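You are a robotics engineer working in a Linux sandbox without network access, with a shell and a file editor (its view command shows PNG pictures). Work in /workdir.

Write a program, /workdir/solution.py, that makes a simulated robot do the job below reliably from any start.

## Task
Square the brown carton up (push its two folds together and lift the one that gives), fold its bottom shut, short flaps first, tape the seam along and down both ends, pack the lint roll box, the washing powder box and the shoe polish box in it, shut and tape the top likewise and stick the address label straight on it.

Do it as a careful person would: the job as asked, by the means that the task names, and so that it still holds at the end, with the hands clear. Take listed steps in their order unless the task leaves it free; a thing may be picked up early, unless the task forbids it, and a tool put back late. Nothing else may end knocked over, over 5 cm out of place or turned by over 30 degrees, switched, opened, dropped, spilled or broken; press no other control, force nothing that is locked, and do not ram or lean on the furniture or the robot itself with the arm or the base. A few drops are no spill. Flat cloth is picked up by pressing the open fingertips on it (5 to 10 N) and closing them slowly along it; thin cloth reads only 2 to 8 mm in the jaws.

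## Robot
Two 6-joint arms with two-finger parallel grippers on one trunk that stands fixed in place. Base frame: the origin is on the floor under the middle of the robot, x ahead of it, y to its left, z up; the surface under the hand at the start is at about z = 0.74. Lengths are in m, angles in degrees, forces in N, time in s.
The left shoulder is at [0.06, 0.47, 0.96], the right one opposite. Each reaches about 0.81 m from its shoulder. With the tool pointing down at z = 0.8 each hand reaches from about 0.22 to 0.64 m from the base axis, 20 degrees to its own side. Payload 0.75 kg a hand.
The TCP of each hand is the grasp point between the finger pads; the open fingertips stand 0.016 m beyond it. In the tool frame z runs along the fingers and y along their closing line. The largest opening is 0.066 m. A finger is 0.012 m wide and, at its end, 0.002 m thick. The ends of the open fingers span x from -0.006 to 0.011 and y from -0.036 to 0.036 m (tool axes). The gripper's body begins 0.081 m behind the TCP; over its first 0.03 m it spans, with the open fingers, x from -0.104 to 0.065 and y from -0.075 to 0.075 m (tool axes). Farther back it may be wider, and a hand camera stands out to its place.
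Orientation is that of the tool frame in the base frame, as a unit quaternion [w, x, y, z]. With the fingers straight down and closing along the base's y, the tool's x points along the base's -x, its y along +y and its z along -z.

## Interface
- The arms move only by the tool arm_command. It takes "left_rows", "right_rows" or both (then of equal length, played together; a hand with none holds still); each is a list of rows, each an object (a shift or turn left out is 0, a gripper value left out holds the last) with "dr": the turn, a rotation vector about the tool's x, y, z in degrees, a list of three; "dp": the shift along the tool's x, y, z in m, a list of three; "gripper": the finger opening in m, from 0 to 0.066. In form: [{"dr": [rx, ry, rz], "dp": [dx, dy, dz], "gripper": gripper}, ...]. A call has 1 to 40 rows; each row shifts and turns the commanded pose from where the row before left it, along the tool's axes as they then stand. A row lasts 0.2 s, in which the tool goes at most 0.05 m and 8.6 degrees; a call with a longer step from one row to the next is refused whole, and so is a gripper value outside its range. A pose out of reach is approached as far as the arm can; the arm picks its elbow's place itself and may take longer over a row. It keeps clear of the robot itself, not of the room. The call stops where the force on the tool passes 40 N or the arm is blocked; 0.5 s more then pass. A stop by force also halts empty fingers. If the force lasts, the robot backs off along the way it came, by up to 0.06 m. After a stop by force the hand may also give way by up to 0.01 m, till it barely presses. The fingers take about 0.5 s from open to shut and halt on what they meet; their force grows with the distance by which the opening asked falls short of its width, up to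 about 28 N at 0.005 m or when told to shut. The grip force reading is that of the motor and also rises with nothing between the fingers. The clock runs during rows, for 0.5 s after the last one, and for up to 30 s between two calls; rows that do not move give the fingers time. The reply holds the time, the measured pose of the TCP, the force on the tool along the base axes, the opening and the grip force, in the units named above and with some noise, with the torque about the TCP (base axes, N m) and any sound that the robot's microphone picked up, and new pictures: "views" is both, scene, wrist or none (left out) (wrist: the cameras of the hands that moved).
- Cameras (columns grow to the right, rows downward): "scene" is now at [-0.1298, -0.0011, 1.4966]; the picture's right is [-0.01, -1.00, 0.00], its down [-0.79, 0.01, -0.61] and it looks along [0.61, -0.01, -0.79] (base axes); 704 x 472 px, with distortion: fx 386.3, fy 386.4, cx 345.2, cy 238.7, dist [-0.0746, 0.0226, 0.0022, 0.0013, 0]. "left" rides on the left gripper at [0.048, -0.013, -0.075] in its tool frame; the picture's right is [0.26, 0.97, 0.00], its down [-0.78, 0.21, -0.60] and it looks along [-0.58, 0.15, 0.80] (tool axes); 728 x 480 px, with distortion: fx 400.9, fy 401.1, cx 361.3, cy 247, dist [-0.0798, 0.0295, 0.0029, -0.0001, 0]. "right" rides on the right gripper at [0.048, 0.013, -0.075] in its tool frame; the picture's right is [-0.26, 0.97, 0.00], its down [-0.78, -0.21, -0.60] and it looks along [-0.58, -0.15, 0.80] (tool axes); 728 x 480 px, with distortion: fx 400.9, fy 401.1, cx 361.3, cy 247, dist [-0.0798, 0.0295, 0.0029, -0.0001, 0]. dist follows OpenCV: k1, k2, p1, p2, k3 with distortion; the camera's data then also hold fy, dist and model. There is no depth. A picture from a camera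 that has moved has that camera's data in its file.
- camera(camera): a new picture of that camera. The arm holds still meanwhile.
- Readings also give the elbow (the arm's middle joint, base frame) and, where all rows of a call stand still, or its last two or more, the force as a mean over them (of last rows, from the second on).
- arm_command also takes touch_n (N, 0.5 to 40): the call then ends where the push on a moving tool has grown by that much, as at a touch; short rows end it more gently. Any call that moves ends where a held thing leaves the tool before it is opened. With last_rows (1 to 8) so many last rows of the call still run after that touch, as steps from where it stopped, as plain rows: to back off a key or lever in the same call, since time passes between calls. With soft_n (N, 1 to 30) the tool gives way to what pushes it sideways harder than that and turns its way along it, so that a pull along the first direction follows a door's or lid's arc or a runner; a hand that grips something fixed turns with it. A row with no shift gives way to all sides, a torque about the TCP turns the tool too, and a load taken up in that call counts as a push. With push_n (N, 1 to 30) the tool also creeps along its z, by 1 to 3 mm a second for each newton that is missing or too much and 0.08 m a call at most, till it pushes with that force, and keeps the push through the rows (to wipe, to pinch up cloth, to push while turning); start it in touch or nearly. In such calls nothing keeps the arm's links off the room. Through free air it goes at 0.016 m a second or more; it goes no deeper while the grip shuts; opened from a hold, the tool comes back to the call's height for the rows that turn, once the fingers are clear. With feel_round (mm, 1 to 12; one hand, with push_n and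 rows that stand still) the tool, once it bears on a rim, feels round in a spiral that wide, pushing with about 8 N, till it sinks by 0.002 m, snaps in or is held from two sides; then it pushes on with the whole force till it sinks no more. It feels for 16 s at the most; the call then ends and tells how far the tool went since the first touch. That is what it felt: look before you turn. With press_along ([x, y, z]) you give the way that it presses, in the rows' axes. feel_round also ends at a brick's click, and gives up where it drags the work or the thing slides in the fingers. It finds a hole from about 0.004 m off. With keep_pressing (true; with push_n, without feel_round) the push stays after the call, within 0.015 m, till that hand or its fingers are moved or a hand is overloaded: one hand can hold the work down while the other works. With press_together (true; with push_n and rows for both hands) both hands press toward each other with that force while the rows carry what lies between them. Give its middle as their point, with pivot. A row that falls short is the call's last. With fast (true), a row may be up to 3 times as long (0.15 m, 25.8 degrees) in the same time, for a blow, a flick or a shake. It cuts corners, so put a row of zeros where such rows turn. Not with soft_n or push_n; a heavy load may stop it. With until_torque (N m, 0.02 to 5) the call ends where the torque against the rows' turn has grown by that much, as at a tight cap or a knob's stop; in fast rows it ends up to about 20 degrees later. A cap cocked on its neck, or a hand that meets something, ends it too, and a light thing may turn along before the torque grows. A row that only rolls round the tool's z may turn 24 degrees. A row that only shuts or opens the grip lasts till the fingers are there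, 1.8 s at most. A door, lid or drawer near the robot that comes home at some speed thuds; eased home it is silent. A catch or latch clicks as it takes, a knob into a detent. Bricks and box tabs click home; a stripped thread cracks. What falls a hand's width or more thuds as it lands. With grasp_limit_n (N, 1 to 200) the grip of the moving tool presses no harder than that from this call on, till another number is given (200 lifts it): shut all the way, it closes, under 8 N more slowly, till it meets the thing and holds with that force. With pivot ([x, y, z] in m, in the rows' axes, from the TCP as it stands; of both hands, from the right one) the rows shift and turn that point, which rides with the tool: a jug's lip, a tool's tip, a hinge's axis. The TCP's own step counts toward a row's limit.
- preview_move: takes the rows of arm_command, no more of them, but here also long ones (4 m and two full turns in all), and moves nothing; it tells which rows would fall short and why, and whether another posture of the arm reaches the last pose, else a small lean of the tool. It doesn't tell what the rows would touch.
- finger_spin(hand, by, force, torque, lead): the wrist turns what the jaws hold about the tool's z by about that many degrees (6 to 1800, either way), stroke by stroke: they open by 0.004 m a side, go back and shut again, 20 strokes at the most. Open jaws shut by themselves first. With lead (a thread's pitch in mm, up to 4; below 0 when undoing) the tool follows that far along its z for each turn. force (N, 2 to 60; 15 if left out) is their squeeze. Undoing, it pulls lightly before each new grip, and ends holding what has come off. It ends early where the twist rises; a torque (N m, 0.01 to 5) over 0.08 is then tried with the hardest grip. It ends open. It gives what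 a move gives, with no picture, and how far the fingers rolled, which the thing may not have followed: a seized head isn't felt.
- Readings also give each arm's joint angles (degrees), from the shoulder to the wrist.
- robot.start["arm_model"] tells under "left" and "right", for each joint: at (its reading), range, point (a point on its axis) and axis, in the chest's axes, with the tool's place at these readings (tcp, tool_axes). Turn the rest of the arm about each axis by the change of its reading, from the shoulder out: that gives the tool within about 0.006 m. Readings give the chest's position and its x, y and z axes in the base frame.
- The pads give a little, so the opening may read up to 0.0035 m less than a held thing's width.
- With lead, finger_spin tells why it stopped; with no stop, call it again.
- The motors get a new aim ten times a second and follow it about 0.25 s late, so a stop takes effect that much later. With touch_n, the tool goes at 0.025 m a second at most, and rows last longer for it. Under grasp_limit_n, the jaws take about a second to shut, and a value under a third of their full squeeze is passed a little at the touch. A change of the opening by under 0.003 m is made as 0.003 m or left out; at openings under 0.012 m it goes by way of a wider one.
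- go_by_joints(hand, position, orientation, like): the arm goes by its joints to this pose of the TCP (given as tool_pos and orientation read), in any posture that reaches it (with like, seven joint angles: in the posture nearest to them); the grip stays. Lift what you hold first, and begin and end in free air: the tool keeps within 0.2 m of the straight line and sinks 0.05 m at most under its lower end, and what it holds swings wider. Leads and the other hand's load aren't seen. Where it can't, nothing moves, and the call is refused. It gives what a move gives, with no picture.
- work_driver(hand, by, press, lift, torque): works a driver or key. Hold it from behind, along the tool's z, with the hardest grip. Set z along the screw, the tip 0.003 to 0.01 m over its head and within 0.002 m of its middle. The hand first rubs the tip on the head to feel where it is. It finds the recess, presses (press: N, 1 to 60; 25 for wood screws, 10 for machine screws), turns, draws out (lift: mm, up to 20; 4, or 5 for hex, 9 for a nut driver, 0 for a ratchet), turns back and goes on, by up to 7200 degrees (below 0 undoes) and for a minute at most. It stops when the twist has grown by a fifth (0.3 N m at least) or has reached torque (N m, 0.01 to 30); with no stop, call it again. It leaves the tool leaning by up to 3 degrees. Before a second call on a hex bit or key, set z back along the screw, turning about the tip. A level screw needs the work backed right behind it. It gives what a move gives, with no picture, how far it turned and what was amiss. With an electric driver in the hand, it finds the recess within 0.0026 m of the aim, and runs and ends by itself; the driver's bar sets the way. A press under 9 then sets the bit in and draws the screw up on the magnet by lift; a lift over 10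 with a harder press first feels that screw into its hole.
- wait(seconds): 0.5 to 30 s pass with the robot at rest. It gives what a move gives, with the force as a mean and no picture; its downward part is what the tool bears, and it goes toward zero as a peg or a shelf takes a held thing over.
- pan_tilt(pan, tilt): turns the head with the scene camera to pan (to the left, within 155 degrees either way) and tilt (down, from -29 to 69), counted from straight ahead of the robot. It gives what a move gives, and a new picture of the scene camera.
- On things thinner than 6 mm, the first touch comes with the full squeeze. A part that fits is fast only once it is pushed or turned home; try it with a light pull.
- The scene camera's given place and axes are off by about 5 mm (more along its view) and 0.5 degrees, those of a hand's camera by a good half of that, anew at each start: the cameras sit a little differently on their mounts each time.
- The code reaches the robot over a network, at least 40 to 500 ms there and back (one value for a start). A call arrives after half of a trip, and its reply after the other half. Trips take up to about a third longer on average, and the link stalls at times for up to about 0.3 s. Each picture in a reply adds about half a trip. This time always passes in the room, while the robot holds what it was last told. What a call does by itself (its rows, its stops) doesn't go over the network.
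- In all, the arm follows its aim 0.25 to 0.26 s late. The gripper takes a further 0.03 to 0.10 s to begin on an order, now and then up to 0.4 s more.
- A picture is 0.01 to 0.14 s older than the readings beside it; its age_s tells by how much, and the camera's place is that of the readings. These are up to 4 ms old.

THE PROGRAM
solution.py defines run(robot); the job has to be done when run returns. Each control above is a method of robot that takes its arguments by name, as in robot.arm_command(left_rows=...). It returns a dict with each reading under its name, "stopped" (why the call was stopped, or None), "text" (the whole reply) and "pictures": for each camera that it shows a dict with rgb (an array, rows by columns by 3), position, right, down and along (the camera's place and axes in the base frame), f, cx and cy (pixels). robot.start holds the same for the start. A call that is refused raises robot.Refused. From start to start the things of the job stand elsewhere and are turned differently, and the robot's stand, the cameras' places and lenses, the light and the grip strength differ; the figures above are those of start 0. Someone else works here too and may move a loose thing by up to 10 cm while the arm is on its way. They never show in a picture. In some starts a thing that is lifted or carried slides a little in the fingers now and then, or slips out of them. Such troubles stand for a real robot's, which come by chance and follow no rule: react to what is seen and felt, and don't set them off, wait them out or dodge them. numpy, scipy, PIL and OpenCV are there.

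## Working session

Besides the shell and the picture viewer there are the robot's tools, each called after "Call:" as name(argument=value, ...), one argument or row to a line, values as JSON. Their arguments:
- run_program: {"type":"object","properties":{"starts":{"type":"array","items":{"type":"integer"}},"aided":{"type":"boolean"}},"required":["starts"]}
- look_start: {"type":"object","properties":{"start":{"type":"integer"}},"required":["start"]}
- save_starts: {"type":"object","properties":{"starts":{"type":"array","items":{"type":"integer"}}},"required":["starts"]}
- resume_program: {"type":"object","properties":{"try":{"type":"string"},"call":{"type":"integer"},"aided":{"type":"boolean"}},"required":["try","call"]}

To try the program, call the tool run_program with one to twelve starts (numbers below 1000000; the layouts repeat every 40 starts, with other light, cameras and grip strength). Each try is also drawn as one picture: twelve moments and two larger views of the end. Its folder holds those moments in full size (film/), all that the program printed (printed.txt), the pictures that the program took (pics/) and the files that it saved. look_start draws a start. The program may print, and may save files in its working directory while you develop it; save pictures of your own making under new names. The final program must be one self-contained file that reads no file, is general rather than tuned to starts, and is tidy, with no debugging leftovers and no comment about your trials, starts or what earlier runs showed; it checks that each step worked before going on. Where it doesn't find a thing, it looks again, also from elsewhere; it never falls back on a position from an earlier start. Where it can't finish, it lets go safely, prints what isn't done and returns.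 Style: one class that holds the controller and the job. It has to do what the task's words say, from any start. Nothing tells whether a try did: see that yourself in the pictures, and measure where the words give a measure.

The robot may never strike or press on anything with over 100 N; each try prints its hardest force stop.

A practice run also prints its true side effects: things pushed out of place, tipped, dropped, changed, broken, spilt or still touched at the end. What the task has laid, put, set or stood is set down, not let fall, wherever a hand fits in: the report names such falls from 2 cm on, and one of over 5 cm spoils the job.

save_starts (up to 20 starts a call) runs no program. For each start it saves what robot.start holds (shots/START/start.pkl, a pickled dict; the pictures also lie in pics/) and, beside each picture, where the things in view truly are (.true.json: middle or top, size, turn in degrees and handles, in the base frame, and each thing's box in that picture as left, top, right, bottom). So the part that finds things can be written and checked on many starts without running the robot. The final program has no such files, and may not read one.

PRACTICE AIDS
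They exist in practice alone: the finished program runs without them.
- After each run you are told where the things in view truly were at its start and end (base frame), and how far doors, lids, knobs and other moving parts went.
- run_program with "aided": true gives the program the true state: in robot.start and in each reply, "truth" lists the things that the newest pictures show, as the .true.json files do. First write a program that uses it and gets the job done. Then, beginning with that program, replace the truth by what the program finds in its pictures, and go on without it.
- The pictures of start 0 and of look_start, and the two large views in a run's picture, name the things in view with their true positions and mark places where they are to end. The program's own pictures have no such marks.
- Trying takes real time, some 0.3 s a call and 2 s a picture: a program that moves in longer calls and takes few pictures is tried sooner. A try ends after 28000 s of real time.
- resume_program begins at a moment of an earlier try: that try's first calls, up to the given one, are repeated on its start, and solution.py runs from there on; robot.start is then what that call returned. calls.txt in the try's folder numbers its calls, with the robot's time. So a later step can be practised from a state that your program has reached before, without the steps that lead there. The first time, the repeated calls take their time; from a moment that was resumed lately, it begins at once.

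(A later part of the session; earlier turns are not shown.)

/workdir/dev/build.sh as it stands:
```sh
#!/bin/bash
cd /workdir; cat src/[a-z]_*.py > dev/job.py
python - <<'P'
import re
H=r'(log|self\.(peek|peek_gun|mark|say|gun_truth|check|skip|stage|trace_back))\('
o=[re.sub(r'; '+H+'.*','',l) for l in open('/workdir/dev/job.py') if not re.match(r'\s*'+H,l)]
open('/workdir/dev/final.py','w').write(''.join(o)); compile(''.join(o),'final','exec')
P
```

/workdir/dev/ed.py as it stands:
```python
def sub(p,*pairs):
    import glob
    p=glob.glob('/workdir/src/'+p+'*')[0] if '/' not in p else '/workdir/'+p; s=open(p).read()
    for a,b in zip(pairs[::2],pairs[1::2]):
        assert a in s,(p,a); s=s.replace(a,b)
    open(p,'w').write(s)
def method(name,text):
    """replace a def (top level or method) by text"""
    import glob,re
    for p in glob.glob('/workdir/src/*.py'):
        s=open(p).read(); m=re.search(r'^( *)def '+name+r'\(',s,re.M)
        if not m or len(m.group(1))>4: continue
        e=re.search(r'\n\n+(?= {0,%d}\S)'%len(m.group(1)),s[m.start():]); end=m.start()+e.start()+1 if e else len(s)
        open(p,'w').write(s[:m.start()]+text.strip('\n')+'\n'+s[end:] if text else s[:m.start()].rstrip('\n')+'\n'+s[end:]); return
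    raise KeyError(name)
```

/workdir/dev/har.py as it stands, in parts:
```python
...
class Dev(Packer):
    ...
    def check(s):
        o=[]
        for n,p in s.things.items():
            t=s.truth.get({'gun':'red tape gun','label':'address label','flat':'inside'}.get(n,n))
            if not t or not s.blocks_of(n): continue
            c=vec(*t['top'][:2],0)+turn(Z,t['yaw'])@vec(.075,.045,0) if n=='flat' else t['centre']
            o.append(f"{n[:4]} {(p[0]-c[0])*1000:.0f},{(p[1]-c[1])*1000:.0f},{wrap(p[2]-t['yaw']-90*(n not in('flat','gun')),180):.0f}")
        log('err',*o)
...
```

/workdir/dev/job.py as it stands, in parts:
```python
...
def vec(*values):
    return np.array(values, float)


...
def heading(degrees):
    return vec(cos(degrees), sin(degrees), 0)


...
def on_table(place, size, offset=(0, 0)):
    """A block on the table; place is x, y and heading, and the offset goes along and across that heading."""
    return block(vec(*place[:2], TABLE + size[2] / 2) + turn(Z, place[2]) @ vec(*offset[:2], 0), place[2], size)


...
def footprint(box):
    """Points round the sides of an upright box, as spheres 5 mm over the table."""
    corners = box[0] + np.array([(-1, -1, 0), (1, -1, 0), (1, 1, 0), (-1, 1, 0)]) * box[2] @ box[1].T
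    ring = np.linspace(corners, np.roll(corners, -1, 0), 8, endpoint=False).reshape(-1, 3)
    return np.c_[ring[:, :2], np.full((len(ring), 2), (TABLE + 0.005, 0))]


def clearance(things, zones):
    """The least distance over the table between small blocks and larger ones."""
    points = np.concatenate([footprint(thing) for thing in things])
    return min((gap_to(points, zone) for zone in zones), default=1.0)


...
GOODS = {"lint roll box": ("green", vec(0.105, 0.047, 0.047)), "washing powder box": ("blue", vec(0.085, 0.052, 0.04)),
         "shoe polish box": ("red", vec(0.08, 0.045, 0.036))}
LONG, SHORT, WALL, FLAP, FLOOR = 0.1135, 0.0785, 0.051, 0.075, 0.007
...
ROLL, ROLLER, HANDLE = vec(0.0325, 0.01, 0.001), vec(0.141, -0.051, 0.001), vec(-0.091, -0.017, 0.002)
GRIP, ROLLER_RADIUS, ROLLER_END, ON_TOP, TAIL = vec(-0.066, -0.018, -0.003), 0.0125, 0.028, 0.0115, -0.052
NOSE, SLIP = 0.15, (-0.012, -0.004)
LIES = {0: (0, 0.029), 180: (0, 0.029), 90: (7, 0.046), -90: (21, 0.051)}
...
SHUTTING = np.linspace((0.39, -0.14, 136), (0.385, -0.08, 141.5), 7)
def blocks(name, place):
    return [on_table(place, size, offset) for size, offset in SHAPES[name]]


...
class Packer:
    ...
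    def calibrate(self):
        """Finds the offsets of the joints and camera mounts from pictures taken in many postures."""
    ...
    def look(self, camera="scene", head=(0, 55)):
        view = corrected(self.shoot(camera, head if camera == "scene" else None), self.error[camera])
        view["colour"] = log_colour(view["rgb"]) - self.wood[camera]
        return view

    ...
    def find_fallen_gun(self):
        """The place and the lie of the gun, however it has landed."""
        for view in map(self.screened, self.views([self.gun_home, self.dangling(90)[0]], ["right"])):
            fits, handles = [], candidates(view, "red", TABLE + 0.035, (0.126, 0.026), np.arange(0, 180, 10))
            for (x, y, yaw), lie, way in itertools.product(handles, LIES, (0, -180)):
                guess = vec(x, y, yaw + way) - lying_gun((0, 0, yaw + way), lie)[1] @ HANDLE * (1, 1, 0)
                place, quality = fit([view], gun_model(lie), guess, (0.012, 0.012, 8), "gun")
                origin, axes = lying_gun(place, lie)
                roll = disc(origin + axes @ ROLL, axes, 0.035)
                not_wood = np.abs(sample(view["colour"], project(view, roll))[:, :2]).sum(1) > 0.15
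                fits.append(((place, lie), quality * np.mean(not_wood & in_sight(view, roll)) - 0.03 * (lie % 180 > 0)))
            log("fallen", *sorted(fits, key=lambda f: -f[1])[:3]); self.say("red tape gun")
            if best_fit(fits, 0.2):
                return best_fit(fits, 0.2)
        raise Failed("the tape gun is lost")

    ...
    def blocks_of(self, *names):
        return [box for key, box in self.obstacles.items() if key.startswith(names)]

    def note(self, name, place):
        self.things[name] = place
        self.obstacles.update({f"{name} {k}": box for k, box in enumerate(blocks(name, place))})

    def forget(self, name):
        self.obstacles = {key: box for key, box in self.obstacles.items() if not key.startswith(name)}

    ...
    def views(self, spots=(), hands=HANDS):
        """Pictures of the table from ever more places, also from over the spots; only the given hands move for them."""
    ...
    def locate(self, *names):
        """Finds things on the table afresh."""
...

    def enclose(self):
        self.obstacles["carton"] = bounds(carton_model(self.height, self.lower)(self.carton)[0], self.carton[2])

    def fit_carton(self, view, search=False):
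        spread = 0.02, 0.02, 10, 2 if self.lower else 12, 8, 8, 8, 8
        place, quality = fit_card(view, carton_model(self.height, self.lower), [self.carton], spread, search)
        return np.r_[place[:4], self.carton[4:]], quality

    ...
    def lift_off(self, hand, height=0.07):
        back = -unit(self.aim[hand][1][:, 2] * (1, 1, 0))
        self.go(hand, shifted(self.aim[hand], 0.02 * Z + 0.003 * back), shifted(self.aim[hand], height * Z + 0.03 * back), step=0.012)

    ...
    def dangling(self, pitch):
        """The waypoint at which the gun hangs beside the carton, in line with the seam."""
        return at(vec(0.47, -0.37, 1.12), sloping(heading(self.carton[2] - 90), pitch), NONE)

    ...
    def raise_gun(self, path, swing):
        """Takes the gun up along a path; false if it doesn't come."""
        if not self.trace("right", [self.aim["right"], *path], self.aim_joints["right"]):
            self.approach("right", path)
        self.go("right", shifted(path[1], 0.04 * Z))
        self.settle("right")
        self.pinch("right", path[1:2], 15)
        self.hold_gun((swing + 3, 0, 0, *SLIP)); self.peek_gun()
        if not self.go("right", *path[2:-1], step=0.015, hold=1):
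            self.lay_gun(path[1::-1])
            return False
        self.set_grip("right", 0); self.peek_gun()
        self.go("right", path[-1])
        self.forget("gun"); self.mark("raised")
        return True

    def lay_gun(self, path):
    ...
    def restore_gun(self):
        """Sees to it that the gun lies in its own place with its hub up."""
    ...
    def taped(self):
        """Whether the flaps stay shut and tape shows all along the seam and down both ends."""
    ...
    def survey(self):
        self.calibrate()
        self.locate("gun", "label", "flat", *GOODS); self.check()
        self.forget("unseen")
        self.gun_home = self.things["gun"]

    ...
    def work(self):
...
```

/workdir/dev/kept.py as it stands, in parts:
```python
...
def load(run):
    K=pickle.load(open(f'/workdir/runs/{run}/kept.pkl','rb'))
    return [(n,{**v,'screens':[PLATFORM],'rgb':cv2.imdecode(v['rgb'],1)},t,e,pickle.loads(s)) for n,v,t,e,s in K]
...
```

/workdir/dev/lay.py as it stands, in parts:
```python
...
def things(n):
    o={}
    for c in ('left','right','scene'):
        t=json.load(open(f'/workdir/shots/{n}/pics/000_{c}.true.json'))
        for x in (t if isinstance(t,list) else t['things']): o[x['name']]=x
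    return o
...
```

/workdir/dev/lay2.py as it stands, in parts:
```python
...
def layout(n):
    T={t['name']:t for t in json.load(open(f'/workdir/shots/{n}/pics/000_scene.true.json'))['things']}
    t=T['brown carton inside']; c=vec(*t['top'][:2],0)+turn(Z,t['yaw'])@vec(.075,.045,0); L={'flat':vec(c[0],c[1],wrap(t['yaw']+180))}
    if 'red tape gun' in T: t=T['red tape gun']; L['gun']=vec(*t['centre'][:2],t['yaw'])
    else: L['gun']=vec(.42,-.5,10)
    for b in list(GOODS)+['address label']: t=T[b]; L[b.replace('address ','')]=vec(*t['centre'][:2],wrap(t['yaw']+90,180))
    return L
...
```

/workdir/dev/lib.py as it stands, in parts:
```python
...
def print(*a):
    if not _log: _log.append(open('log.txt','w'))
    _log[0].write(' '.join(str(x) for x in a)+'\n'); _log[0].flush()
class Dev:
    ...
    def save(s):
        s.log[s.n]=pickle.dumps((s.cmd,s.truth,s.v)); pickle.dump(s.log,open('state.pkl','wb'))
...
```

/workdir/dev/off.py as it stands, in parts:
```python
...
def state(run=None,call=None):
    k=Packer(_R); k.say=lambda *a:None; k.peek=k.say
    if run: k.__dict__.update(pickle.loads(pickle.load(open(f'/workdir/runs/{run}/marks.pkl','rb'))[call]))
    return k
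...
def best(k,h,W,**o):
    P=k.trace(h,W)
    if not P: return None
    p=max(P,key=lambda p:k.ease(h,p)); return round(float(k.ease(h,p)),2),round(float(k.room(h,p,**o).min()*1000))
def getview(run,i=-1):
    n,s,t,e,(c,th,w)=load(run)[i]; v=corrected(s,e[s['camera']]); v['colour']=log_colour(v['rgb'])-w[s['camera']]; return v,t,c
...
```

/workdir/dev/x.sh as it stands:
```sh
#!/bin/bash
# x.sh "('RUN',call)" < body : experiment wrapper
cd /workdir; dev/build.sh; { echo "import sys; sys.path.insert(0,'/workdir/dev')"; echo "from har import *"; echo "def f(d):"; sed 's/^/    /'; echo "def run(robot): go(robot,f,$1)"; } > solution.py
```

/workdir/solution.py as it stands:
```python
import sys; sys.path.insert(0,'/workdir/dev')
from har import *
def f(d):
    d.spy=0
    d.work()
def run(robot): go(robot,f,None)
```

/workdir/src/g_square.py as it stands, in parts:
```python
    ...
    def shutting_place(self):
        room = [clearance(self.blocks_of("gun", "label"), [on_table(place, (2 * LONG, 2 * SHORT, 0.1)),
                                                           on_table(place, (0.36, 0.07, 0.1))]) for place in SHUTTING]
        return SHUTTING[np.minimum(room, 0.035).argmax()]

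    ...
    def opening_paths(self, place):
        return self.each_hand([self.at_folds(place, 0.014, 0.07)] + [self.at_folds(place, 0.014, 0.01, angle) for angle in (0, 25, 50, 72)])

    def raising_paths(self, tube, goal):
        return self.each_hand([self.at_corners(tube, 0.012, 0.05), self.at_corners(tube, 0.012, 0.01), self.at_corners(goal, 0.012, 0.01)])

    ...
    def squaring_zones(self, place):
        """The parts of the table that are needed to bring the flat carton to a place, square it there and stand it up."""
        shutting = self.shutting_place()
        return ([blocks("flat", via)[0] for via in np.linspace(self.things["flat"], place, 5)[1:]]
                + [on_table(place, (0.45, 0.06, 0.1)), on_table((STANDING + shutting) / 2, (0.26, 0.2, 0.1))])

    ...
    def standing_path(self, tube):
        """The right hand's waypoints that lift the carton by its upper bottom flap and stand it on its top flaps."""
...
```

```bash
cd /workdir; sed -n 9,80p src/g_square.py; sed -n 1,47p src/f_boxes.py; sed -n 153,185p src/f_boxes.py; grep -n "^SHUTTING" src/*.py; ls runs/182_start73/pics | tail -3
```

```text
    def at_folds(self, place, gap=0.0, lift=0.0, angle=0.0, push=0.0):
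        """Waypoints with a fingertip at each fold of the flat carton, as it opens by an angle."""
        along, fold = heading(place[2]), 0.15 * (Z * sin(angle) + heading(place[2]) * (1 - cos(angle)))
        middle, thrust = vec(*place[:2], TABLE + lift), push * unit(FLAT[0] * along - fold)
        roll = np.interp(place[2], (90, 114), (0.05, 0.45))
        return {hand: at(middle - SIDE[hand] * along * (FLAT[0] / 2 + gap) + rise, turn(along, roll * max(0, lean - 10))
                         @ frame(SIDE[hand] * along * sin(lean) - Z * cos(lean), y=along), FOLD_TIP[hand], SIDE[hand] * thrust)
                for hand, lean, rise in (("left", max(10, angle - 50), (0.003 + 0.0001 * angle) * Z), ("right", 6, fold + 0.008 * Z))}

    def at_corners(self, tube, gap=0.0, lift=0.0, effort=0.0):
        """Waypoints with the left fingertips behind the opened carton's left fold, and the right ones astride its right fold."""
        along, angle = heading(tube[2]), tube[3]
        push, press = (effort * np.interp(angle, (30, 75, 92, 128), forces) for forces in ((5, 5, 5, 0), (2, 4, 19, 13)))
        corner = vec(*tube[:2], TABLE + 0.006 + lift) - 0.112 * along + 0.152 * (Z * sin(angle) - along * cos(angle))
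        inward = 0.035 + 0.02 * cos(max(angle, 60)) / sin(max(angle, 60)) - gap
        return {"left": loaded(self.at_folds(tube[:3] - FOLD_SHIFT * along, gap, lift + self.felt["left"], angle)["left"],
                               -(push + effort) * along - effort * Z),
                "right": at(corner + inward * along, frame(along * sin(30) - Z * cos(30), y=along),
                            vec(0.0025, CORNER_OPENING["right"] / 2, 0.016), push * along - press * Z)}

    def opening_paths(self, place):
        return self.each_hand([self.at_folds(place, 0.014, 0.07)] + [self.at_folds(place, 0.014, 0.01, angle) for angle in (0, 25, 50, 72)])

    def raising_paths(self, tube, goal):
        return self.each_hand([self.at_corners(tube, 0.012, 0.05), self.at_corners(tube, 0.012, 0.01), self.at_corners(goal, 0.012, 0.01)])

    def squarable(self, place):
        """Whether the arms can open the flat carton at a place, raise it there and stand it up."""
        opened, square = (vec(*(place + shift * heading(place[2])), angle) for shift, angle in ((FOLD_SHIFT, 22), (-0.01, 92)))
        return (all(self.workable(hand, paths[hand], ignore=["flat", *GOODS], opening=FOLD_OPENING[hand])
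                    for paths in (self.opening_paths(place), self.raising_paths(opened, square)) for hand in HANDS)
                and self.workable("right", self.standing_path(vec(*(place - 0.04 * heading(place[2])), 80))))

    def squaring_zones(self, place):
        """The parts of the table that are needed to bring the flat carton to a place, square it there and stand it up."""
        shutting = self.shutting_place()
        return ([blocks("flat", via)[0] for via in np.linspace(self.things["flat"], place, 5)[1:]]
                + [on_table(place, (0.45, 0.06, 0.1)), on_table((STANDING + shutting) / 2, (0.26, 0.2, 0.1))])

    def squaring_place(self, bother, fixed):
        """The place to square the carton at: clear of the fixed blocks and most boxes, and worth the bother of sliding it."""
        start, choices = self.things["flat"], []
        least = min(0.008, clearance(fixed, blocks("flat", start)))
        grid = itertools.product(np.arange(0.34, 0.43, 0.02), np.arange(-0.18, 0.03, 0.015), range(78, 126, 6))
        for place in [start, *np.array(list(grid))]:
            zones = self.squaring_zones(place)
            if place[0] > 0.332 and footprint(zones[3])[:, 0].min() > 0.19 and clearance(fixed, zones[3:]) > 0:
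                in_the_way = sum(clearance(self.blocks_of(name), zones) < 0.002 for name in GOODS)
                choices.append((in_the_way + max(0, 2 - clearance(fixed, zones[3:]) / 0.01) + abs(place[2] - 100) / 100
                                + max(0, least - clearance(fixed, zones)) / 0.003 + abs(place[1] + 0.08) * 3
                                + bother * (place is not start), tuple(place)))
        for _, place in sorted(choices):
            if self.squarable(vec(*place)):
                return vec(*place)
        raise Failed("there is no room to square the carton")

    def make_room(self):
        """Clears the boxes away and slides the flat carton to where it can be squared."""
        stuck = []
        for bother in (0.4, 0.8, 1.5, 2, 3, 5, 9, 20):
            place, shutting = self.squaring_place(bother, self.blocks_of("gun", "label", *stuck)), self.shutting_place()
            if not self.clear(self.squaring_zones(place) + [on_table(place, (0.1, 0.07, 0.1), (0.22, 0))]
                              + [on_table(shutting, size) for size in ((0.26, 0.19, 0.1), (0.38, 0.08, 0.1))]):
                self.locate(*GOODS)
                stuck = self.boxes_in(self.squaring_zones(place))
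            elif np.all(np.abs(place - self.things["flat"]) < (0.008, 0.008, 3)):
                return
            else:
                self.slide("flat", place)
        raise Failed("the flat carton doesn't get to a free place")

    def open_up(self, push):

    # Sliding and carrying things

    def sliding(self, name, goal, hand, spot):
        """Waypoints that slide a thing to a goal with the fingertips pressed on a spot of its top, if the hand can do that."""
        start, top = self.things[name], TABLE + (GOODS[name][1][2] if name in GOODS else 0.006)
        ends = [vec(*place[:2], top) + turn(Z, place[2] - start[2]) @ spot for place in (start, goal)]
        close = np.linalg.norm(spot) > 0.14 and np.linalg.norm((ends[0] - shoulder(hand))[:2]) < 0.38
        for (pitch, spin), skew in itertools.product(TRAILING + DRAGGING if close else DRAGGING, (0, 25, -25, 45, -45)):
            axes = sloping(heading(azimuth(ends[0] - shoulder(hand)) + skew), pitch) @ turn(Z, spin)
            path = [at(ends[0] + 0.045 * Z, axes), *(at(end, axes, force=-6 * Z) for end in ends), at(ends[1] + 0.045 * Z, axes)]
            if min(ends[0][0], ends[1][0]) > 0.22 and self.workable(hand, path, opening=0, ignore=[name]):
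                return path
        return None

    def plan_slide(self, name, goal):
        """The paths by which one hand slides a box, or both hands the flat carton, to a goal."""
        start = self.things[name]
        if name in GOODS:
            paths = ((hand, self.sliding(name, goal, hand, 0.012 * heading(azimuth(start - goal)))) for hand in HANDS)
            return next(({hand: path} for hand, path in paths if path), None)
        paths = {}
        for hand, out, near in itertools.product(HANDS, (0.155, 0.13, 0.1), (0, -0.05, 0.05)):
            paths[hand] = paths.get(hand) or self.sliding(name, goal, hand, turn(Z, start[2]) @ vec(-out * SIDE[hand], near, 0))
        return paths if all(paths.values()) else None

    def slide(self, name, goal):
        paths, before = self.plan_slide(name, goal), self.things[name]
        if paths is None:
            raise Failed("the carton is out of reach")
        for hand, path in paths.items():
            self.approach(hand, path, 0)
        if not self.refine(name, "scene") or np.linalg.norm((self.things[name] - before)[:2]) > 0.015:
            self.look_again(name)
            if np.linalg.norm((self.things[name] - before)[:2]) > 0.015:
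                return
            for hand, path in paths.items():
                self.approach(hand, path)
        self.move({hand: [shifted(path[1], 0.015 * Z)] for hand, path in paths.items()})
        self.settle(*paths)
        self.move({hand: [shifted(path[1], NONE), path[1]] for hand, path in paths.items()}, step=0.008, hold=1)
        self.move({hand: path[2:3] for hand, path in paths.items()}, step=0.006, angle=2, hold=1)
        self.settle(*paths, but=[Z], within=0.004)
        self.move({hand: [shifted(path[2], NONE), path[3]] for hand, path in paths.items()}, step=0.01)
        self.note(name, goal); log("slid", name, before, goal)
        self.look_again(name); self.say(name)

    def move_box(self, name, *demands):
        """Carries or slides a box so that it meets an earlier demand (zones and leans) than it does now; false if it can't."""
        for demand in itertools.takewhile(lambda demand: not self.lies_well(name, self.things[name], *demand), demands):
            self.rest(*HANDS)
            plan = self.plan_carry(name, self.parking(name, *demand))
            if plan:
                self.carry_box(name, *plan)
                return True
            goal = self.sliding_place(name, *demand)
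            if goal is not None:
                self.slide(name, goal)
                return True
        return False

    def boxes_in(self, zones):
        """The boxes on the table that reach into the zones, from right to left."""
        return sorted((name for name in GOODS if name in self.things and not self.lies_well(name, self.things[name], zones, None)),
                      key=lambda name: self.things[name][1])

    def clear(self, zones):
        """Takes the boxes out of the zones; false if one stays more than a little inside."""
        for _ in range(8):
            if not any(self.move_box(name, (zones, None), ([], LEANS)) for name in self.boxes_in(zones)):
                break
        return clearance([on_table(self.things[name], size - 0.025) for name, (_, size) in GOODS.items()], zones) > 0
src/c_things.py:31:SHUTTING = np.linspace((0.39, -0.14, 136), (0.385, -0.08, 141.5), 7)
101_right.png
104_scene.json
104_scene.png
```

```bash
cd /workdir; cp $(ls runs/182_start73/pics/*_scene.png | tail -1) tmp/m.png; cat dev/dry.py | head -60
```

```text
"""dry run of the whole job on ideal arms: dry.py seed layouts"""
from lay2 import *
import time,traceback,inspect
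from multiprocessing import Pool
job.log=lambda *a:None
class R:
    start=pickle.load(open('/workdir/shots/0/start.pkl','rb'))
    class Refused(Exception): pass
job.fit=lambda v,m,g,*a,**k:(np.array(g,float),g[-1])
class Dry(Packer):
    def __init__(s,L,seed):
        s.o=[]; s.q={h:REST.copy() for h in HANDS}; s.rng=np.random.default_rng(seed); s.hits={}; s.leads=0
        super().__init__(R); s.aim_joints=s.q
        for a,p in L.items(): s.note(a,p)
        s.gun_home=s.things['gun']
    def nop(s,*a,**k): return True
    screened=peek=peek_gun=mark=say=gun_truth=check=skip=stage=look=survey=settle=calibrate=measure_gun=locate=nop
    def joints(s,h): return s.q[h]
    def call(s,*a,**k): return {'stopped':None,'text':''}
    def play(s,poses,grip,**k): s.opening.update(grip); s.heard.append('rip'); return True
    def width(s,h):
        f=inspect.currentframe().f_back
        return GOODS[f.f_locals['name']][1][1] if 'name' in f.f_locals else .022
    def command(s,h,q,load):
        f=inspect.currentframe().f_back.f_back; names=[]
        while f: names.append(f.f_code.co_name); f=f.f_back
        if 'travel' not in names:
            w=next(n for n in names if n not in ('move','go','shift','together','set_grip','let_go','pinch','roll','press','lift_off','<listcomp>'))
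            if w not in ('slide','take_box','carry_box','take_gun','raise_gun','lay_gun','restore_gun','take_label','put_gun_back'):
                b=s.spheres(h,q); G={k.split()[0]:9 for k in s.obstacles}
                for k,x in s.obstacles.items(): G[k.split()[0]]=min(G[k.split()[0]],gap_to(b[:-2],x))
                G['arm']=gap_between(b,s.spheres(OTHER[h],s.q[OTHER[h]]))+.008+('together' in names)
                for k,g in G.items():
                    if g<0 and k not in('carton','flat'): s.hits[w,h[0],k]=min(s.hits.get((w,h[0],k),0),round(g*1000))
        return super().command(h,q,load)
    def refine(s,name,*c): s.note(name,s.things[name]+s.rng.normal(size=3)*(.002,.002,1)); return True
    def tube_stayed(s): s.things['tube']=s.things['tube']+s.rng.normal(size=4)*(.001,.001,.3,1); return True
    def find_tube(s):
        s.rest(*HANDS); t=s.things['tube']; f=s.things['flat']
        if inspect.currentframe().f_back.f_code.co_name=='square_up': t=vec(*(f-.006*heading(f[2])),79)
        s.things['tube']=t+s.rng.normal(size=4)*(.004,.006,1.5,3); s.enclose_tube(); return s.things['tube'][3]
    def find_fallen_gun(s): return s.gun_home+vec(-.005,0,0)+s.rng.normal(size=3)*(.003,.003,1.5),0
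    def carton_stayed(s,*a): s.carton[:3]+=s.rng.normal(size=3)*(.002,.002,.5); return True
    def find_carton(s):
        s.rest(*HANDS); s.carton[:3]+=s.rng.normal(size=3)*(.005,.005,1); s.enclose()
        g=clearance(s.blocks_of('gun','label'),[on_table(s.carton,(2*LONG,2*SHORT,.1))])
        if g<-.003: s.o.append(f'OVERLAP{g*1000:.0f}')
    def fit_carton(s,*a,**k): return s.carton.copy(),s.carton[6]
    def tape_share(s,*a): return 1
    def roller_lead(s):
        f=inspect.currentframe().f_back; L=f.f_locals
        if f.f_code.co_name=='tape_near_end': return vec(0,0,-.01 if 'below' in L else -.007)
        return s.rim()[1]*.02*('z' in L)
    def packed_at(s,name): s.find_carton(); return s.filled-GOODS[name][1][1]/2-.003 if inspect.currentframe().f_back.f_code.co_name=='close_ranks' else min(.04,s.filled-.018-GOODS[name][1][1]/2)
    def label_slip(s,*a): s.held['left']=np.zeros((0,4)); return s.rng.normal(size=3)*(.003,.003,2)
    def label_on_carton(s): return s.label_place()
    def carry_box(s,b,*a): s.o.append('c'+b[0]); super().carry_box(b,*a)
    def slide(s,b,*a): s.o.append('s'+b[0]); super().slide(b,*a)
    def pack_box(s,b,h,g): s.o.append('P'+b[0]+h[0]); super().pack_box(b,h,g)
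    def trace_back(s): s.o.append('FAIL '+str(sys.exc_info()[1])+' '+'<'.join(f.name for f in traceback.extract_tb(sys.exc_info()[2])[:0:-1])); s.withdraw=s.nop
```

View /workdir/tmp/m.png

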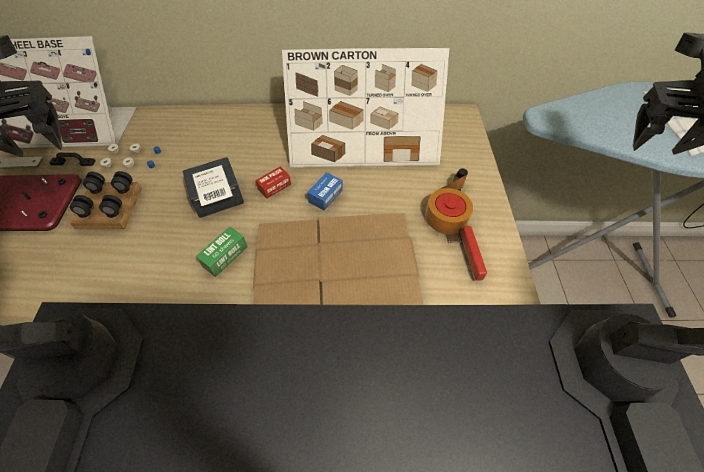

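```bash
cd /workdir/dev; cat > f1.py <<'E'
from off import *
k=state('182_start73',86); print(k.things, k.shutting_place(), STANDING)
print({h:k.error[h][:6].round(1) for h in HANDS})
fixed=k.blocks_of('gun','label')
for place in itertools.product(np.arange(0.34, 0.43, 0.02), np.arange(-0.09, 0.03, 0.015), range(78, 126, 6)):
    place=vec(*place); zones=k.squaring_zones(place)
    if footprint(zones[3])[:, 0].min() > 0.19 and clearance(fixed, zones[3:]) > 0:
        opened, square = (vec(*(place + shift * heading(place[2])), angle) for shift, angle in ((FOLD_SHIFT, 22), (-0.01, 92)))
        o=[best(k,h,p[h],ignore=['flat',*GOODS],opening=FOLD_OPENING[h],partner=False) for p in (k.opening_paths(place),k.raising_paths(opened,square)) for h in HANDS]
        s=k.standing_path(vec(*(place - 0.04 * heading(place[2])), 80))
        o+=[best(k,'right',s,partner=False),best(k,'right',s,partner=False,ignore=['flat',*GOODS])]
        if sum(x is None for x in o)<2: print(place,round(clearance(fixed, zones[3:])*1000),o)
E
python f1.py; sed -n 165,230p ../src/g_square.py
```

```text
{'gun': array([ 0.4253, -0.265 ,  5.174 ]), 'label': array([ 0.5044,  0.3288, 24.5197]), 'flat': array([ 0.3266,  0.0245, 95.7372]), 'lint roll box': array([  0.3438,   0.2849, 141.8589]), 'washing powder box': array([  0.531 ,   0.0527, 147.9509]), 'shoe polish box': array([  0.5651,   0.1917, 129.6361])} [  0.39  -0.14 136.  ] [ 0.34 -0.08 95.  ]
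{'left': array([-0.4,  0.2, -0.6,  1.5,  0.9,  0.5]), 'right': array([-0.8, -0.2,  0.4,  1.6,  0.1, -4.5])}
    def square_up(self):
        angle, push, end = 0, 15, 131
        for _ in range(10):
            if angle < 7:
                self.make_room(); self.mark("flat")
                angle, push = self.open_up(push), min(push + 1, 20); self.mark("opened")
            else:
                self.overbend(end)
                angle = self.find_tube()
                if abs(angle - 90) < end - 115:
                    return
                end = min(end + 4 * (angle > 50), 142)
            if angle < 7:
                self.rest(*HANDS)
                self.forget("carton")
                self.locate("flat", *GOODS)
        raise Failed("the carton doesn't stay square")

    def standing_path(self, tube):
        """The right hand's waypoints that lift the carton by its upper bottom flap and stand it on its top flaps."""
        along, ahead = heading(tube[2]), heading(tube[2] - 90)
        first = vec(*tube[:2], TABLE + 0.003) + 0.153 * (Z * sin(tube[3]) - along * cos(tube[3])) - 0.104 * ahead
        last = vec(*STANDING[:2], 0) + SHORT * heading(STANDING[2] - 100)

        def hold(point, yaw, pitch):
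            return at(point, turn(Z, yaw - 90) @ turn(Y, pitch) @ frame(X, x=-Y), NONE)

        path = [hold(first - 0.07 * ahead + 0.03 * Z, tube[2], 35), hold(first, tube[2], 35)]
        for share, pitch, z in ((0.06, 50, 0.23), (0.23, 70, 0.28), (0.5, 88, 0.285), (0.9, 100, 0.26), (1, 98, 0.236),
                                (1, 92, 0.229), (1, 85, 0.285)):
            point = first + (last - first) * share
            path.append(hold(vec(*point[:2], TABLE + z), tube[2] + (STANDING[2] - tube[2]) * share, pitch))
        return path

    def stand_up(self):
        for _ in range(4):
            self.approach("right", self.standing_path(self.things["tube"]), OPEN)
            if self.tube_stayed():
                path = self.standing_path(self.things["tube"])
                self.pinch("right", path[:2])
                if self.width("right") > 0.001 and self.go("right", *path[2:-1], step=0.012, angle=4, hold=1):
                    self.set_grip("right", 0.05)
                    self.go("right", path[-1])
                    break
                self.let_go("right", away=0.03 * Z - 0.05 * self.aim["right"][1][:, 2])
            self.find_tube()
        self.stand(STANDING, 0)
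        self.carton[3] = -12
        self.find_carton()
```

```bash
cd /workdir/dev; cat lay2.py | head -30; cat > f1.py <<'E'
from lay2 import *
import inspect
print([ (i,L['gun'].round(2).tolist()) for i,L in sorted(((i,layout(i)) for i in range(40)),key=lambda x:-x[1]['gun'][1])][:12], layout(33))
E
python f1.py; cd ..; python - <<'E'
from PIL import Image
import glob
f=sorted(glob.glob('runs/182_start73/pics/*_scene.png')); print(f)
g=sorted(glob.glob('shots/33/pics/*_scene.png'))
W=Image.new('RGB',(1408,472)); W.paste(Image.open(g[0]),(0,0)); W.paste(Image.open(f[0]),(704,0)); W.save('tmp/m.png')
E
```

```text
from kept import *
def layout(n):
    T={t['name']:t for t in json.load(open(f'/workdir/shots/{n}/pics/000_scene.true.json'))['things']}
    t=T['brown carton inside']; c=vec(*t['top'][:2],0)+turn(Z,t['yaw'])@vec(.075,.045,0); L={'flat':vec(c[0],c[1],wrap(t['yaw']+180))}
    if 'red tape gun' in T: t=T['red tape gun']; L['gun']=vec(*t['centre'][:2],t['yaw'])
    else: L['gun']=vec(.42,-.5,10)
    for b in list(GOODS)+['address label']: t=T[b]; L[b.replace('address ','')]=vec(*t['centre'][:2],wrap(t['yaw']+90,180))
    return L
S=300
def px(p): return np.round(np.stack([(0.42-p[...,1])*S,(0.75-p[...,0])*S],-1)).astype(np.int32)
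def rect(im,p,size,col,off=0,th=-1):
    q=quad(vec(p[0],p[1],0)+heading(p[2])*off,heading(p[2])*size[0]/2,heading(p[2]+90)*size[1]/2)
    cv2.fillPoly(im,[px(q)],col) if th<0 else cv2.polylines(im,[px(q)],True,col,th)
def plot(L,n):
    im=np.full((int(.6*S),int(1.02*S),3),235,np.uint8); im[-1]=0; im[:,-1]=0
    cv2.line(im,tuple(px(vec(.222,.5))),tuple(px(vec(.222,-.7))),(150,150,150))
    rect(im,L['flat'],FLAT,(200,160,110)); rect(im,L['label'],(.12,.118),(60,60,80),.026); rect(im,L['label'],LABEL,(255,255,255))
    for f in gun_model(L['gun'])[0]: cv2.fillPoly(im,[px(f)],(230,120,0))
    for b,col in zip(GOODS,((0,170,0),(0,80,255),(220,0,0))): rect(im,L[b],GOODS[b][1],col)
    cv2.putText(im,str(n),(3,15),0,.5,(0,0,0)); return im
if __name__=='__main__':
    ims=[]
    for n in range(40):
        L=layout(n); im=plot(L,n); rect(im,(.36,-.08,150),(.227,.157),(0,0,0),th=1); ims.append(im)
    sheet(ims,6)
    A=np.array([[*layout(n)['gun'],*layout(n)['label']] for n in range(40)]); print(A.min(0),A.max(0),np.median(A,0))
[(37, [0.45, -0.32, -1.0]), (30, [0.44, -0.32, 32.0]), (31, [0.5, -0.32, 2.0]), (35, [0.51, -0.32, 6.0]), (38, [0.43, -0.34, 0.0]), (20, [0.39, -0.35, -2.0]), (24, [0.39, -0.35, 5.0]), (26, [0.39, -0.35, 5.0]), (28, [0.39, -0.36, 6.0]), (10, [0.42, -0.37, 5.0]), (29, [0.37, -0.37, 7.0]), (2, [0.44, -0.38, -5.0])] {'flat': array([ 0.3261,  0.0243, 94.    ]), 'gun': array([ 0.42, -0.5 , 10.  ]), 'lint roll box': array([  0.343,   0.286, -37.   ]), 'washing powder box': array([  0.532,   0.054, -34.   ]), 'shoe polish box': array([  0.566,   0.193, -50.   ]), 'label': array([ 0.504,  0.33 , 25.   ])}
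['runs/182_start73/pics/000_scene.png', 'runs/182_start73/pics/006_scene.png', 'runs/182_start73/pics/007_scene.png', 'runs/182_start73/pics/008_scene.png', 'runs/182_start73/pics/104_scene.png']
```

View /workdir/tmp/m.png

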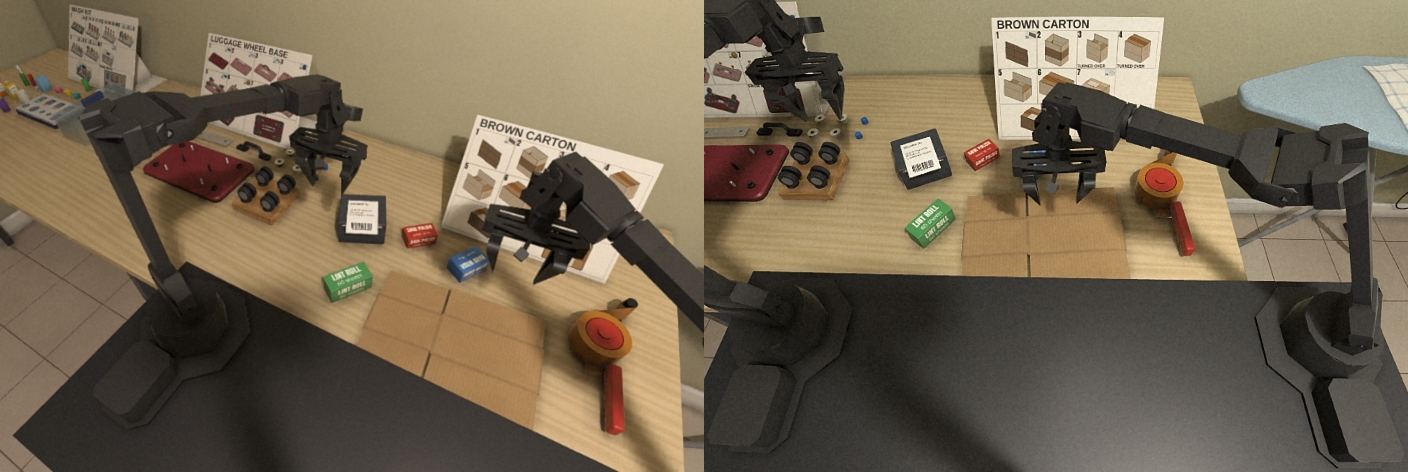

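```bash
cd /workdir/dev; sed -n 60,90p dry.py; cat ../src/l_job.py; awk '/^def (clearance|footprint)\(/,/^$/' ../src/*.py; cat > f1.py <<'E'
from off import *
from lay2 import layout
print([i for i in range(40) if layout(i)['gun'][2]==10 and layout(i)['gun'][1]==-.5])
k=state('182_start73',86)
def room(): return np.array([clearance(k.blocks_of("gun"), [on_table(place, (2 * LONG, 2 * SHORT, 0.1)),on_table(place, (0.36, 0.07, 0.1))]) for place in SHUTTING])
g=k.things['gun']
for dy in (0,.02,.03,.04,.05,.06):
    k.note('gun',g-dy*Y); print(dy,room())
for i in (37,30,31,35,38,20,24):
    k.note('gun',layout(i)['gun']); print(i,room())
E
python f1.py
```

```text
    def trace_back(s): s.o.append('FAIL '+str(sys.exc_info()[1])+' '+'<'.join(f.name for f in traceback.extract_tb(sys.exc_info()[2])[:0:-1])); s.withdraw=s.nop
def one(n):
    t=time.time(); d=Dry(layout(n),n+1000*int(sys.argv[1])); job.print=d.nop
    try: d.work()
    except Exception: d.o.append(traceback.format_exc()[-400:])
    r=f"{n}: {' '.join(d.o)} "+' '.join(f"[{'.'.join(k)}{g}]" for k,g in d.hits.items() if g<-1); print(r,flush=True)
if __name__=='__main__': Pool(2).map(one,[int(a) for a in sys.argv[2:]] or range(40),1)

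    # The job

    def shut(self):
        self.carry_carton(self.shutting_place()); self.mark("carried")
        self.fold_flaps()

    def fill(self):
        self.bend_left_flap(0, -80); self.mark("splayed")
        self.pack()
        self.bend_left_flap(-50, -3)

    def survey(self):
        self.calibrate()
        self.locate("gun", "label", "flat", *GOODS); self.check()
        self.forget("unseen")
        self.gun_home = self.things["gun"]

    def withdraw(self, hand):
        """Sets down what the hand still carries and takes it clear."""
        if hand == "right" and self.gun is not None:
            self.shift(hand, 0.1 * Z)
            self.put_gun_back()
        elif hand in self.way_back:
            self.approach(hand, self.way_back[hand])
            self.go(hand, *self.way_back[hand], step=0.008)
            self.let_go(hand)
        elif self.room(hand, [self.joints(hand)])[0] < 0.02:
            self.let_go(hand, away=NONE)
            self.shift(hand, 0.04 * (Z - self.aim[hand][1][:, 2]))
        self.rest(hand)

    def work(self):
        steps_left = [("find the things", self.survey), ("square the carton up", self.square_up), ("stand it up", self.stand_up),
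                      ("fold the bottom", self.shut), ("tape the bottom", self.tape), ("turn it over", self.turn_over),
                      ("pack the boxes", self.fill), ("fold the top", self.shut), ("tape the top", self.tape),
                      ("stick the label on", self.stick_label)]; self.skip(steps_left)
        try:
            while steps_left:
                steps_left[0][1]()
                steps_left.pop(0); self.stage()
            self.rest(*HANDS)
        except (Failed, self.robot.Refused) as trouble:
            print(f"Stopped: {trouble}. Not done: " + ", ".join(name for name, _ in steps_left)); self.trace_back()
            for hand in reversed(HANDS):
                with contextlib.suppress(Failed, self.robot.Refused):
                    self.withdraw(hand)


def run(robot):
    Packer(robot).work()
def footprint(box):
    """Points round the sides of an upright box, as spheres 5 mm over the table."""
    corners = box[0] + np.array([(-1, -1, 0), (1, -1, 0), (1, 1, 0), (-1, 1, 0)]) * box[2] @ box[1].T
    ring = np.linspace(corners, np.roll(corners, -1, 0), 8, endpoint=False).reshape(-1, 3)
    return np.c_[ring[:, :2], np.full((len(ring), 2), (TABLE + 0.005, 0))]

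def clearance(things, zones):
    """The least distance over the table between small blocks and larger ones."""
    points = np.concatenate([footprint(thing) for thing in things])
    return min((gap_to(points, zone) for zone in zones), default=1.0)

[5, 9, 11, 12, 14, 23, 33, 36]
0 [-0.005 -0.005 -0.005 -0.005 -0.005 -0.005 -0.005]
0.02 [-0.005  -0.005  -0.005  -0.005  -0.005   0.0004  0.0103]
0.03 [-0.005  -0.005  -0.005  -0.005  -0.0017  0.0082  0.0187]
0.04 [-0.005  -0.005  -0.005  -0.0039  0.0059  0.0164  0.0272]
0.05 [-0.005  -0.005  -0.005   0.0036  0.0141  0.025   0.0351]
0.06 [-0.005  -0.005   0.0014  0.0118  0.0227  0.0327  0.0433]
37 [-0.005  -0.005  -0.005   0.0006  0.012   0.0239  0.0356]
30 [-0.005  -0.005  -0.005  -0.0032  0.0064  0.0163  0.0263]
31 [-0.005  -0.005  -0.005   0.0023  0.013   0.0245  0.0363]
35 [-0.005  -0.0032  0.0041  0.011   0.019   0.0296  0.0411]
38 [-0.005   0.0017  0.0114  0.0226  0.0342  0.046   0.0579]
20 [0.0147 0.0251 0.0355 0.0461 0.0567 0.0673 0.078 ]
24 [0.0127 0.0227 0.0331 0.0435 0.0538 0.0642 0.0747]
```

```bash
cd /workdir/dev; python - <<'E'
from ed import *
method('shutting_place','''    def shutting_room(self, things):
        return [clearance(things, [on_table(place, size) for size in ((2 * LONG, 2 * SHORT, 0.1), (0.36, 0.07, 0.1))]) for place in SHUTTING]

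    def shutting_place(self):
        return SHUTTING[np.minimum(self.shutting_room(self.blocks_of("gun", "label")), 0.035).argmax()]
''')
method('survey','''    def survey(self):
        """Finds the things, and moves the gun a little aside if it leaves no room for the carton."""
        self.calibrate()
        self.locate("gun", "label", "flat", *GOODS); self.check()
        self.forget("unseen")
        gun = self.things["gun"]
        aside = next((by for by in (0, 0.036, 0.07) if max(self.shutting_room(blocks("gun", gun - by * Y))) > 0.015), 0.1)
        self.gun_home = gun - aside * Y
        if aside:
            self.restore_gun()
''')
sub('e_','''        for view in map(self.screened, self.views([self.gun_home, self.dangling(90)[0]], ["right"])):
            fits,''','''        for view in map(self.screened, self.views([self.gun_home, DANGLING], ["right"])):
            fits,''')
sub('i_','vec(0.47, -0.37, 1.12)','DANGLING')
sub('c_','NOSE, SLIP = 0.15, (-0.012, -0.004)','NOSE, SLIP, DANGLING = 0.15, (-0.012, -0.004), vec(0.47, -0.37, 1.12)')
sub('dev/lay2.py',"    else: L['gun']=vec(.42,-.5,10)","    else: L['gun']=vec(.424,-.266,5) if n==33 else vec(.42,-.5,10)")
E
./build.sh; cat > f1.py <<'E'
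from off import *
k=state('182_start71',310); K=load('182_start71')
ims=[]
for i,x in enumerate(K):
    if x[0]<316: continue
    v,t,c=getview('182_start71',i)
    if x[0]==316:
        p,q=k.fit_carton(v,search=True); print(p,q); k.carton=p
    k.views=lambda *a:[v]
    try: print(x[0],k.find_fallen_gun())
    except Failed: pass
    if x[0] in (316,325,335): ims.append(v['rgb'])
cv2.imwrite('../tmp/m.png',np.concatenate([m[:470,100:700] for m in ims],1)[...,::-1])
E
python f1.py | cut -c1-200
```

```text
[  0.3367  -0.0029 128.6312  -3.1725  90.      90.      90.      90.    ] 0.31757294772597927
fallen ((array([ 0.409 , -0.2035, 39.065 ]), 180), np.float64(0.37888964177119533)) ((array([ 0.4084, -0.203 , 39.173 ]), 180), np.float64(0.31624055663512196)) ((array([ 0.395 , -0.1899, 43.096 ]), 9
316 (array([ 0.409 , -0.2035, 39.065 ]), 180)
fallen ((array([ 0.409 , -0.2037, 39.025 ]), 180), np.float64(0.3781708342610125)) ((array([ 0.4084, -0.203 , 39.173 ]), 180), np.float64(0.34754969745675224)) ((array([ 0.3949, -0.1899, 43.176 ]), 90
317 (array([ 0.409 , -0.2037, 39.025 ]), 180)
fallen ((array([ 0.4086, -0.2028, 38.8616]), 180), np.float64(0.2773560473663485)) ((array([ 0.4088, -0.2028, 38.9249]), 180), np.float64(0.2756972456685815)) ((array([ 0.3947, -0.1902, 42.9603]), 90)
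318 (array([ 0.4086, -0.2028, 38.8616]), 180)
fallen ((array([ 0.4094, -0.2041, 38.7535]), 180), np.float64(0.40910988260931175)) ((array([ 0.409 , -0.2037, 39.1202]), 180), np.float64(0.4068783387833011)) ((array([ 0.3955, -0.1904, 42.7819]), 90
319 (array([ 0.4094, -0.2041, 38.7535]), 180)
fallen ((array([ 0.4018, -0.2162, 41.3398]), 180), np.float64(0.19270930025631755)) ((array([ 0.3812, -0.1926, 41.1025]), 0), np.float64(0.10309724446717111)) ((array([ 0.6351, -0.1396, 54.5612]), 180
fallen ((array([   0.2747,   -0.3328, -138.9173]), 0), np.float64(0.018266839398490765)) ((array([ 0.3988, -0.1796, 41.0994]), 0), np.float64(0.0)) ((array([   0.2846,   -0.3249, -138.676 ]), 0), np.f
fallen ((array([ 0.4119, -0.203 , 40.0099]), 180), np.float64(0.4952377079654994)) ((array([ 0.3972, -0.1902, 41.8929]), 90), np.float64(0.3060631594298022)) ((array([ 0.3997, -0.1912, 42.4155]), -90)
333 (array([ 0.4119, -0.203 , 40.0099]), 180)
fallen ((array([ 0.6409, -0.1345, 53.6082]), 180), np.float64(0.09191163605918214)) ((array([   0.5289,   -0.2188, -123.4228]), 180), np.float64(0.052138184818836766)) ((array([   0.5286,   -0.2152, -
fallen
```

View /workdir/tmp/m.png

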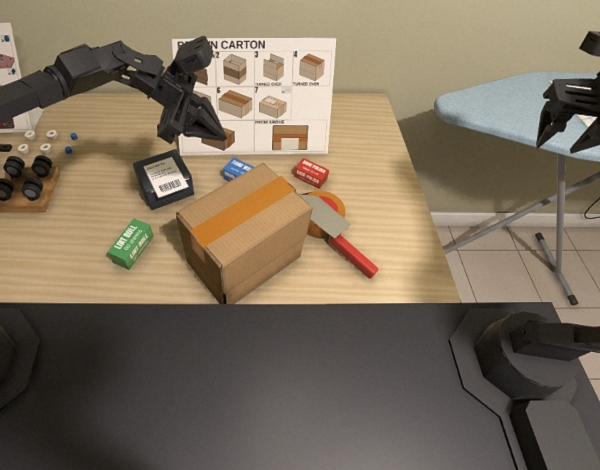

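```bash
cd /workdir/dev; python - <<'E'
from ed import *
sub('i_','''            self.forget("gun")
            place, lie''','''            self.forget("gun")
            self.follow_carton()
            place, lie''','0.0125, 0.028','0.0125, 0.028') if 0 else None
sub('i_','''            self.forget("gun")
            place, lie''','''            self.forget("gun")
            self.follow_carton()
            place, lie''')
sub('c_','0.0125, 0.028, 0.0115','0.0125, 0.0265, 0.0115')
sub('h_','''    def enclose(self):''','''    def follow_carton(self):
        """Finds the standing carton again, past the arms, in case it has been knocked aside."""
        if self.carton is not None:
            place, quality = self.fit_carton(self.look(), search=True)
            if quality > 0.22:
                self.carton = place
                self.enclose()

    def enclose(self):''')
sub('dev/dry.py','screened=peek=','steer=follow_carton=screened=peek=')
E
for m in turn_over carry_carton get_ready; do sed -n "/    def $m(/,/^\$/p" ../src/*.py; done; cd ..; dev/x.sh "('182_start71',310)" <<'E'
d.spy=0; d.follow_carton
d.lift_off("left", 0.04)
d.restore_gun(); log(d.taped()); d.done=5; d.work()
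E
```

```text
    def turn_over(self):
        goal = self.turning_place()
        zones = [on_table(self.packing_place(), (0.24, 0.225, 0.18), (0, -0.028)), on_table(goal, (0.24, 0.27, 0.01)),
                 on_table(goal, (0.21, 0.17, 0.01), (-0.215, -0.01))]
        self.fetch_boxes(zones); self.mark("fetched")
        self.lift_across(goal); self.mark("across")
        if not self.clear(zones):
            raise Failed("a box is in the way of turning the carton")
        self.get_ready(lambda: self.each_hand(self.turning(self.carton, goal)), 0, OPEN)
        stages = self.turning(self.carton, goal)
        self.together(*stages[:2])
        self.settle(*HANDS)
        self.together(*stages[2:5], step=0.006); self.peek()
        self.together(*stages[5:8], step=0.01, angle=5); self.peek()
        self.together(*stages[8:11], step=0.01, angle=5); self.peek()
        self.together(*stages[11:], step=0.006); self.peek()
        self.stand(goal, 90)
        self.find_carton()
        self.centre_carton(0.01)

    def carry_carton(self, goal):
        """Carries the open carton to a goal by its short flaps and sets it square; the right hand keeps its hold."""
        def plan():
            return self.each_hand([self.at_short_flaps(*stage) for stage in ((self.carton, 0.06), (self.carton,), (place,), (place, 0.06))])

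    def get_ready(self, plan, *openings):
        """Takes hands to the start of the paths that plan gives, and again if the carton has been moved meanwhile."""
        for _ in range(3):
            for (hand, path), opening in zip(plan().items(), itertools.cycle(openings)):
                self.approach(hand, path, opening)
            if self.carton_stayed():
                return plan()
            self.find_carton()
        raise Failed("the carton doesn't stay in its place")
```

Call:
resume_program(
  try="182_start71",
  call=310,
  aided=true,
)

```text
start 71: the program ran to its end; ended at 1714 s after 576 calls; force stops 0; side effects: none; picture: runs/183_start71/film.png
truly, at the start (base frame, m): brown carton middle [0.311, -0.043, 0.742], turned -63.0 degrees; lint roll box middle [0.362, 0.263, 0.763], turned -115.0 degrees; brown carton inside top [0.271, -0.063, 0.818], turned -63.0 degrees; washing powder box middle [0.587, 0.008, 0.76], turned 146.0 degrees; shoe polish box middle [0.594, -0.18, 0.758], turned 145.0 degrees; address label middle [0.526, 0.194, 0.815], turned -63.0 degrees; brown carton left top flap middle [0.371, 0.027, 0.748], turned to 0.0 degrees (shut 90.0, open 0.0); brown carton left wall middle [0.295, -0.011, 0.748], turned to 2.0 degrees (shut 90.0, open 0.0); brown carton front top flap middle [0.39, -0.003, 0.742], turned to 0.0 degrees (shut 90.0, open 0.0); brown carton front bottom flap middle [0.231, -0.082, 0.742], turned to 0.0 degrees (shut 90.0, open 0.0); brown carton left bottom flap middle [0.219, -0.049, 0.748], turned to 0.0 degrees (shut 90.0, open 0.0); brown carton back bottom flap middle [0.298, -0.217, 0.751], turned to 0.0 degrees (shut 90.0, open 0.0); brown carton back wall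 middle [0.378, -0.177, 0.751], turned to 178.0 degrees (shut 90.0, open 0.0); label feeder middle [0.549, 0.206, 0.777], turned -63.0 degrees; brown carton back top flap middle [0.457, -0.137, 0.751], turned to 0.0 degrees (shut 90.0, open 0.0); red tape gun middle [0.497, -0.319, 0.769], turned 2.0 degrees
truly, at the end (base frame, m): brown carton middle [0.437, -0.022, 0.792], turned -41.0 degrees; address label middle [0.401, -0.062, 0.845], turned -130.0 degrees; twin castor middle [0.505, 0.533, 0.784], turned -90.0 degrees; twin castor middle [0.505, 0.609, 0.784], turned -90.0 degrees; twin castor middle [0.585, 0.533, 0.784], turned -90.0 degrees; twin castor middle [0.585, 0.609, 0.784], turned -90.0 degrees; castor block middle [0.545, 0.58, 0.753], turned -90.0 degrees; red tape gun middle [0.49, -0.318, 0.769], turned 2.0 degrees
truly, parts that move: brown carton left top flap turns from 90 (shut) to 0 (open) degrees: 0 at the start, -13.7 to 93.8 on the way, 89.9 at the end; brown carton left wall turns from 90 (shut) to 0 (open) degrees: 2 at the start, 2 to 135 on the way, 88.6 at the end; brown carton front top flap turns from 90 (shut) to 0 (open) degrees: 0 at the start, -81.6 to 90.3 on the way, 90.3 at the end; brown carton front bottom flap turns from 90 (shut) to 0 (open) degrees: 0 at the start, -1.5 to 90.7 on the way, 90.1 at the end; brown carton left bottom flap turns from 90 (shut) to 0 (open) degrees: 0 at the start, -12.6 to 98 on the way, 89.7 at the end; brown carton back bottom flap turns from 90 (shut) to 0 (open) degrees: 0 at the start, -13.2 to 90.3 on the way, 90 at the end; brown carton back wall turns from 90 (shut) to 0 (open) degrees: 178 at the start, 45 to 178 on the way, 91.4 at the end; brown carton back top flap turns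 from 90 (shut) to 0 (open) degrees: 0 at the start, -1.5 to 90.3 on the way, 90.2 at the end
```

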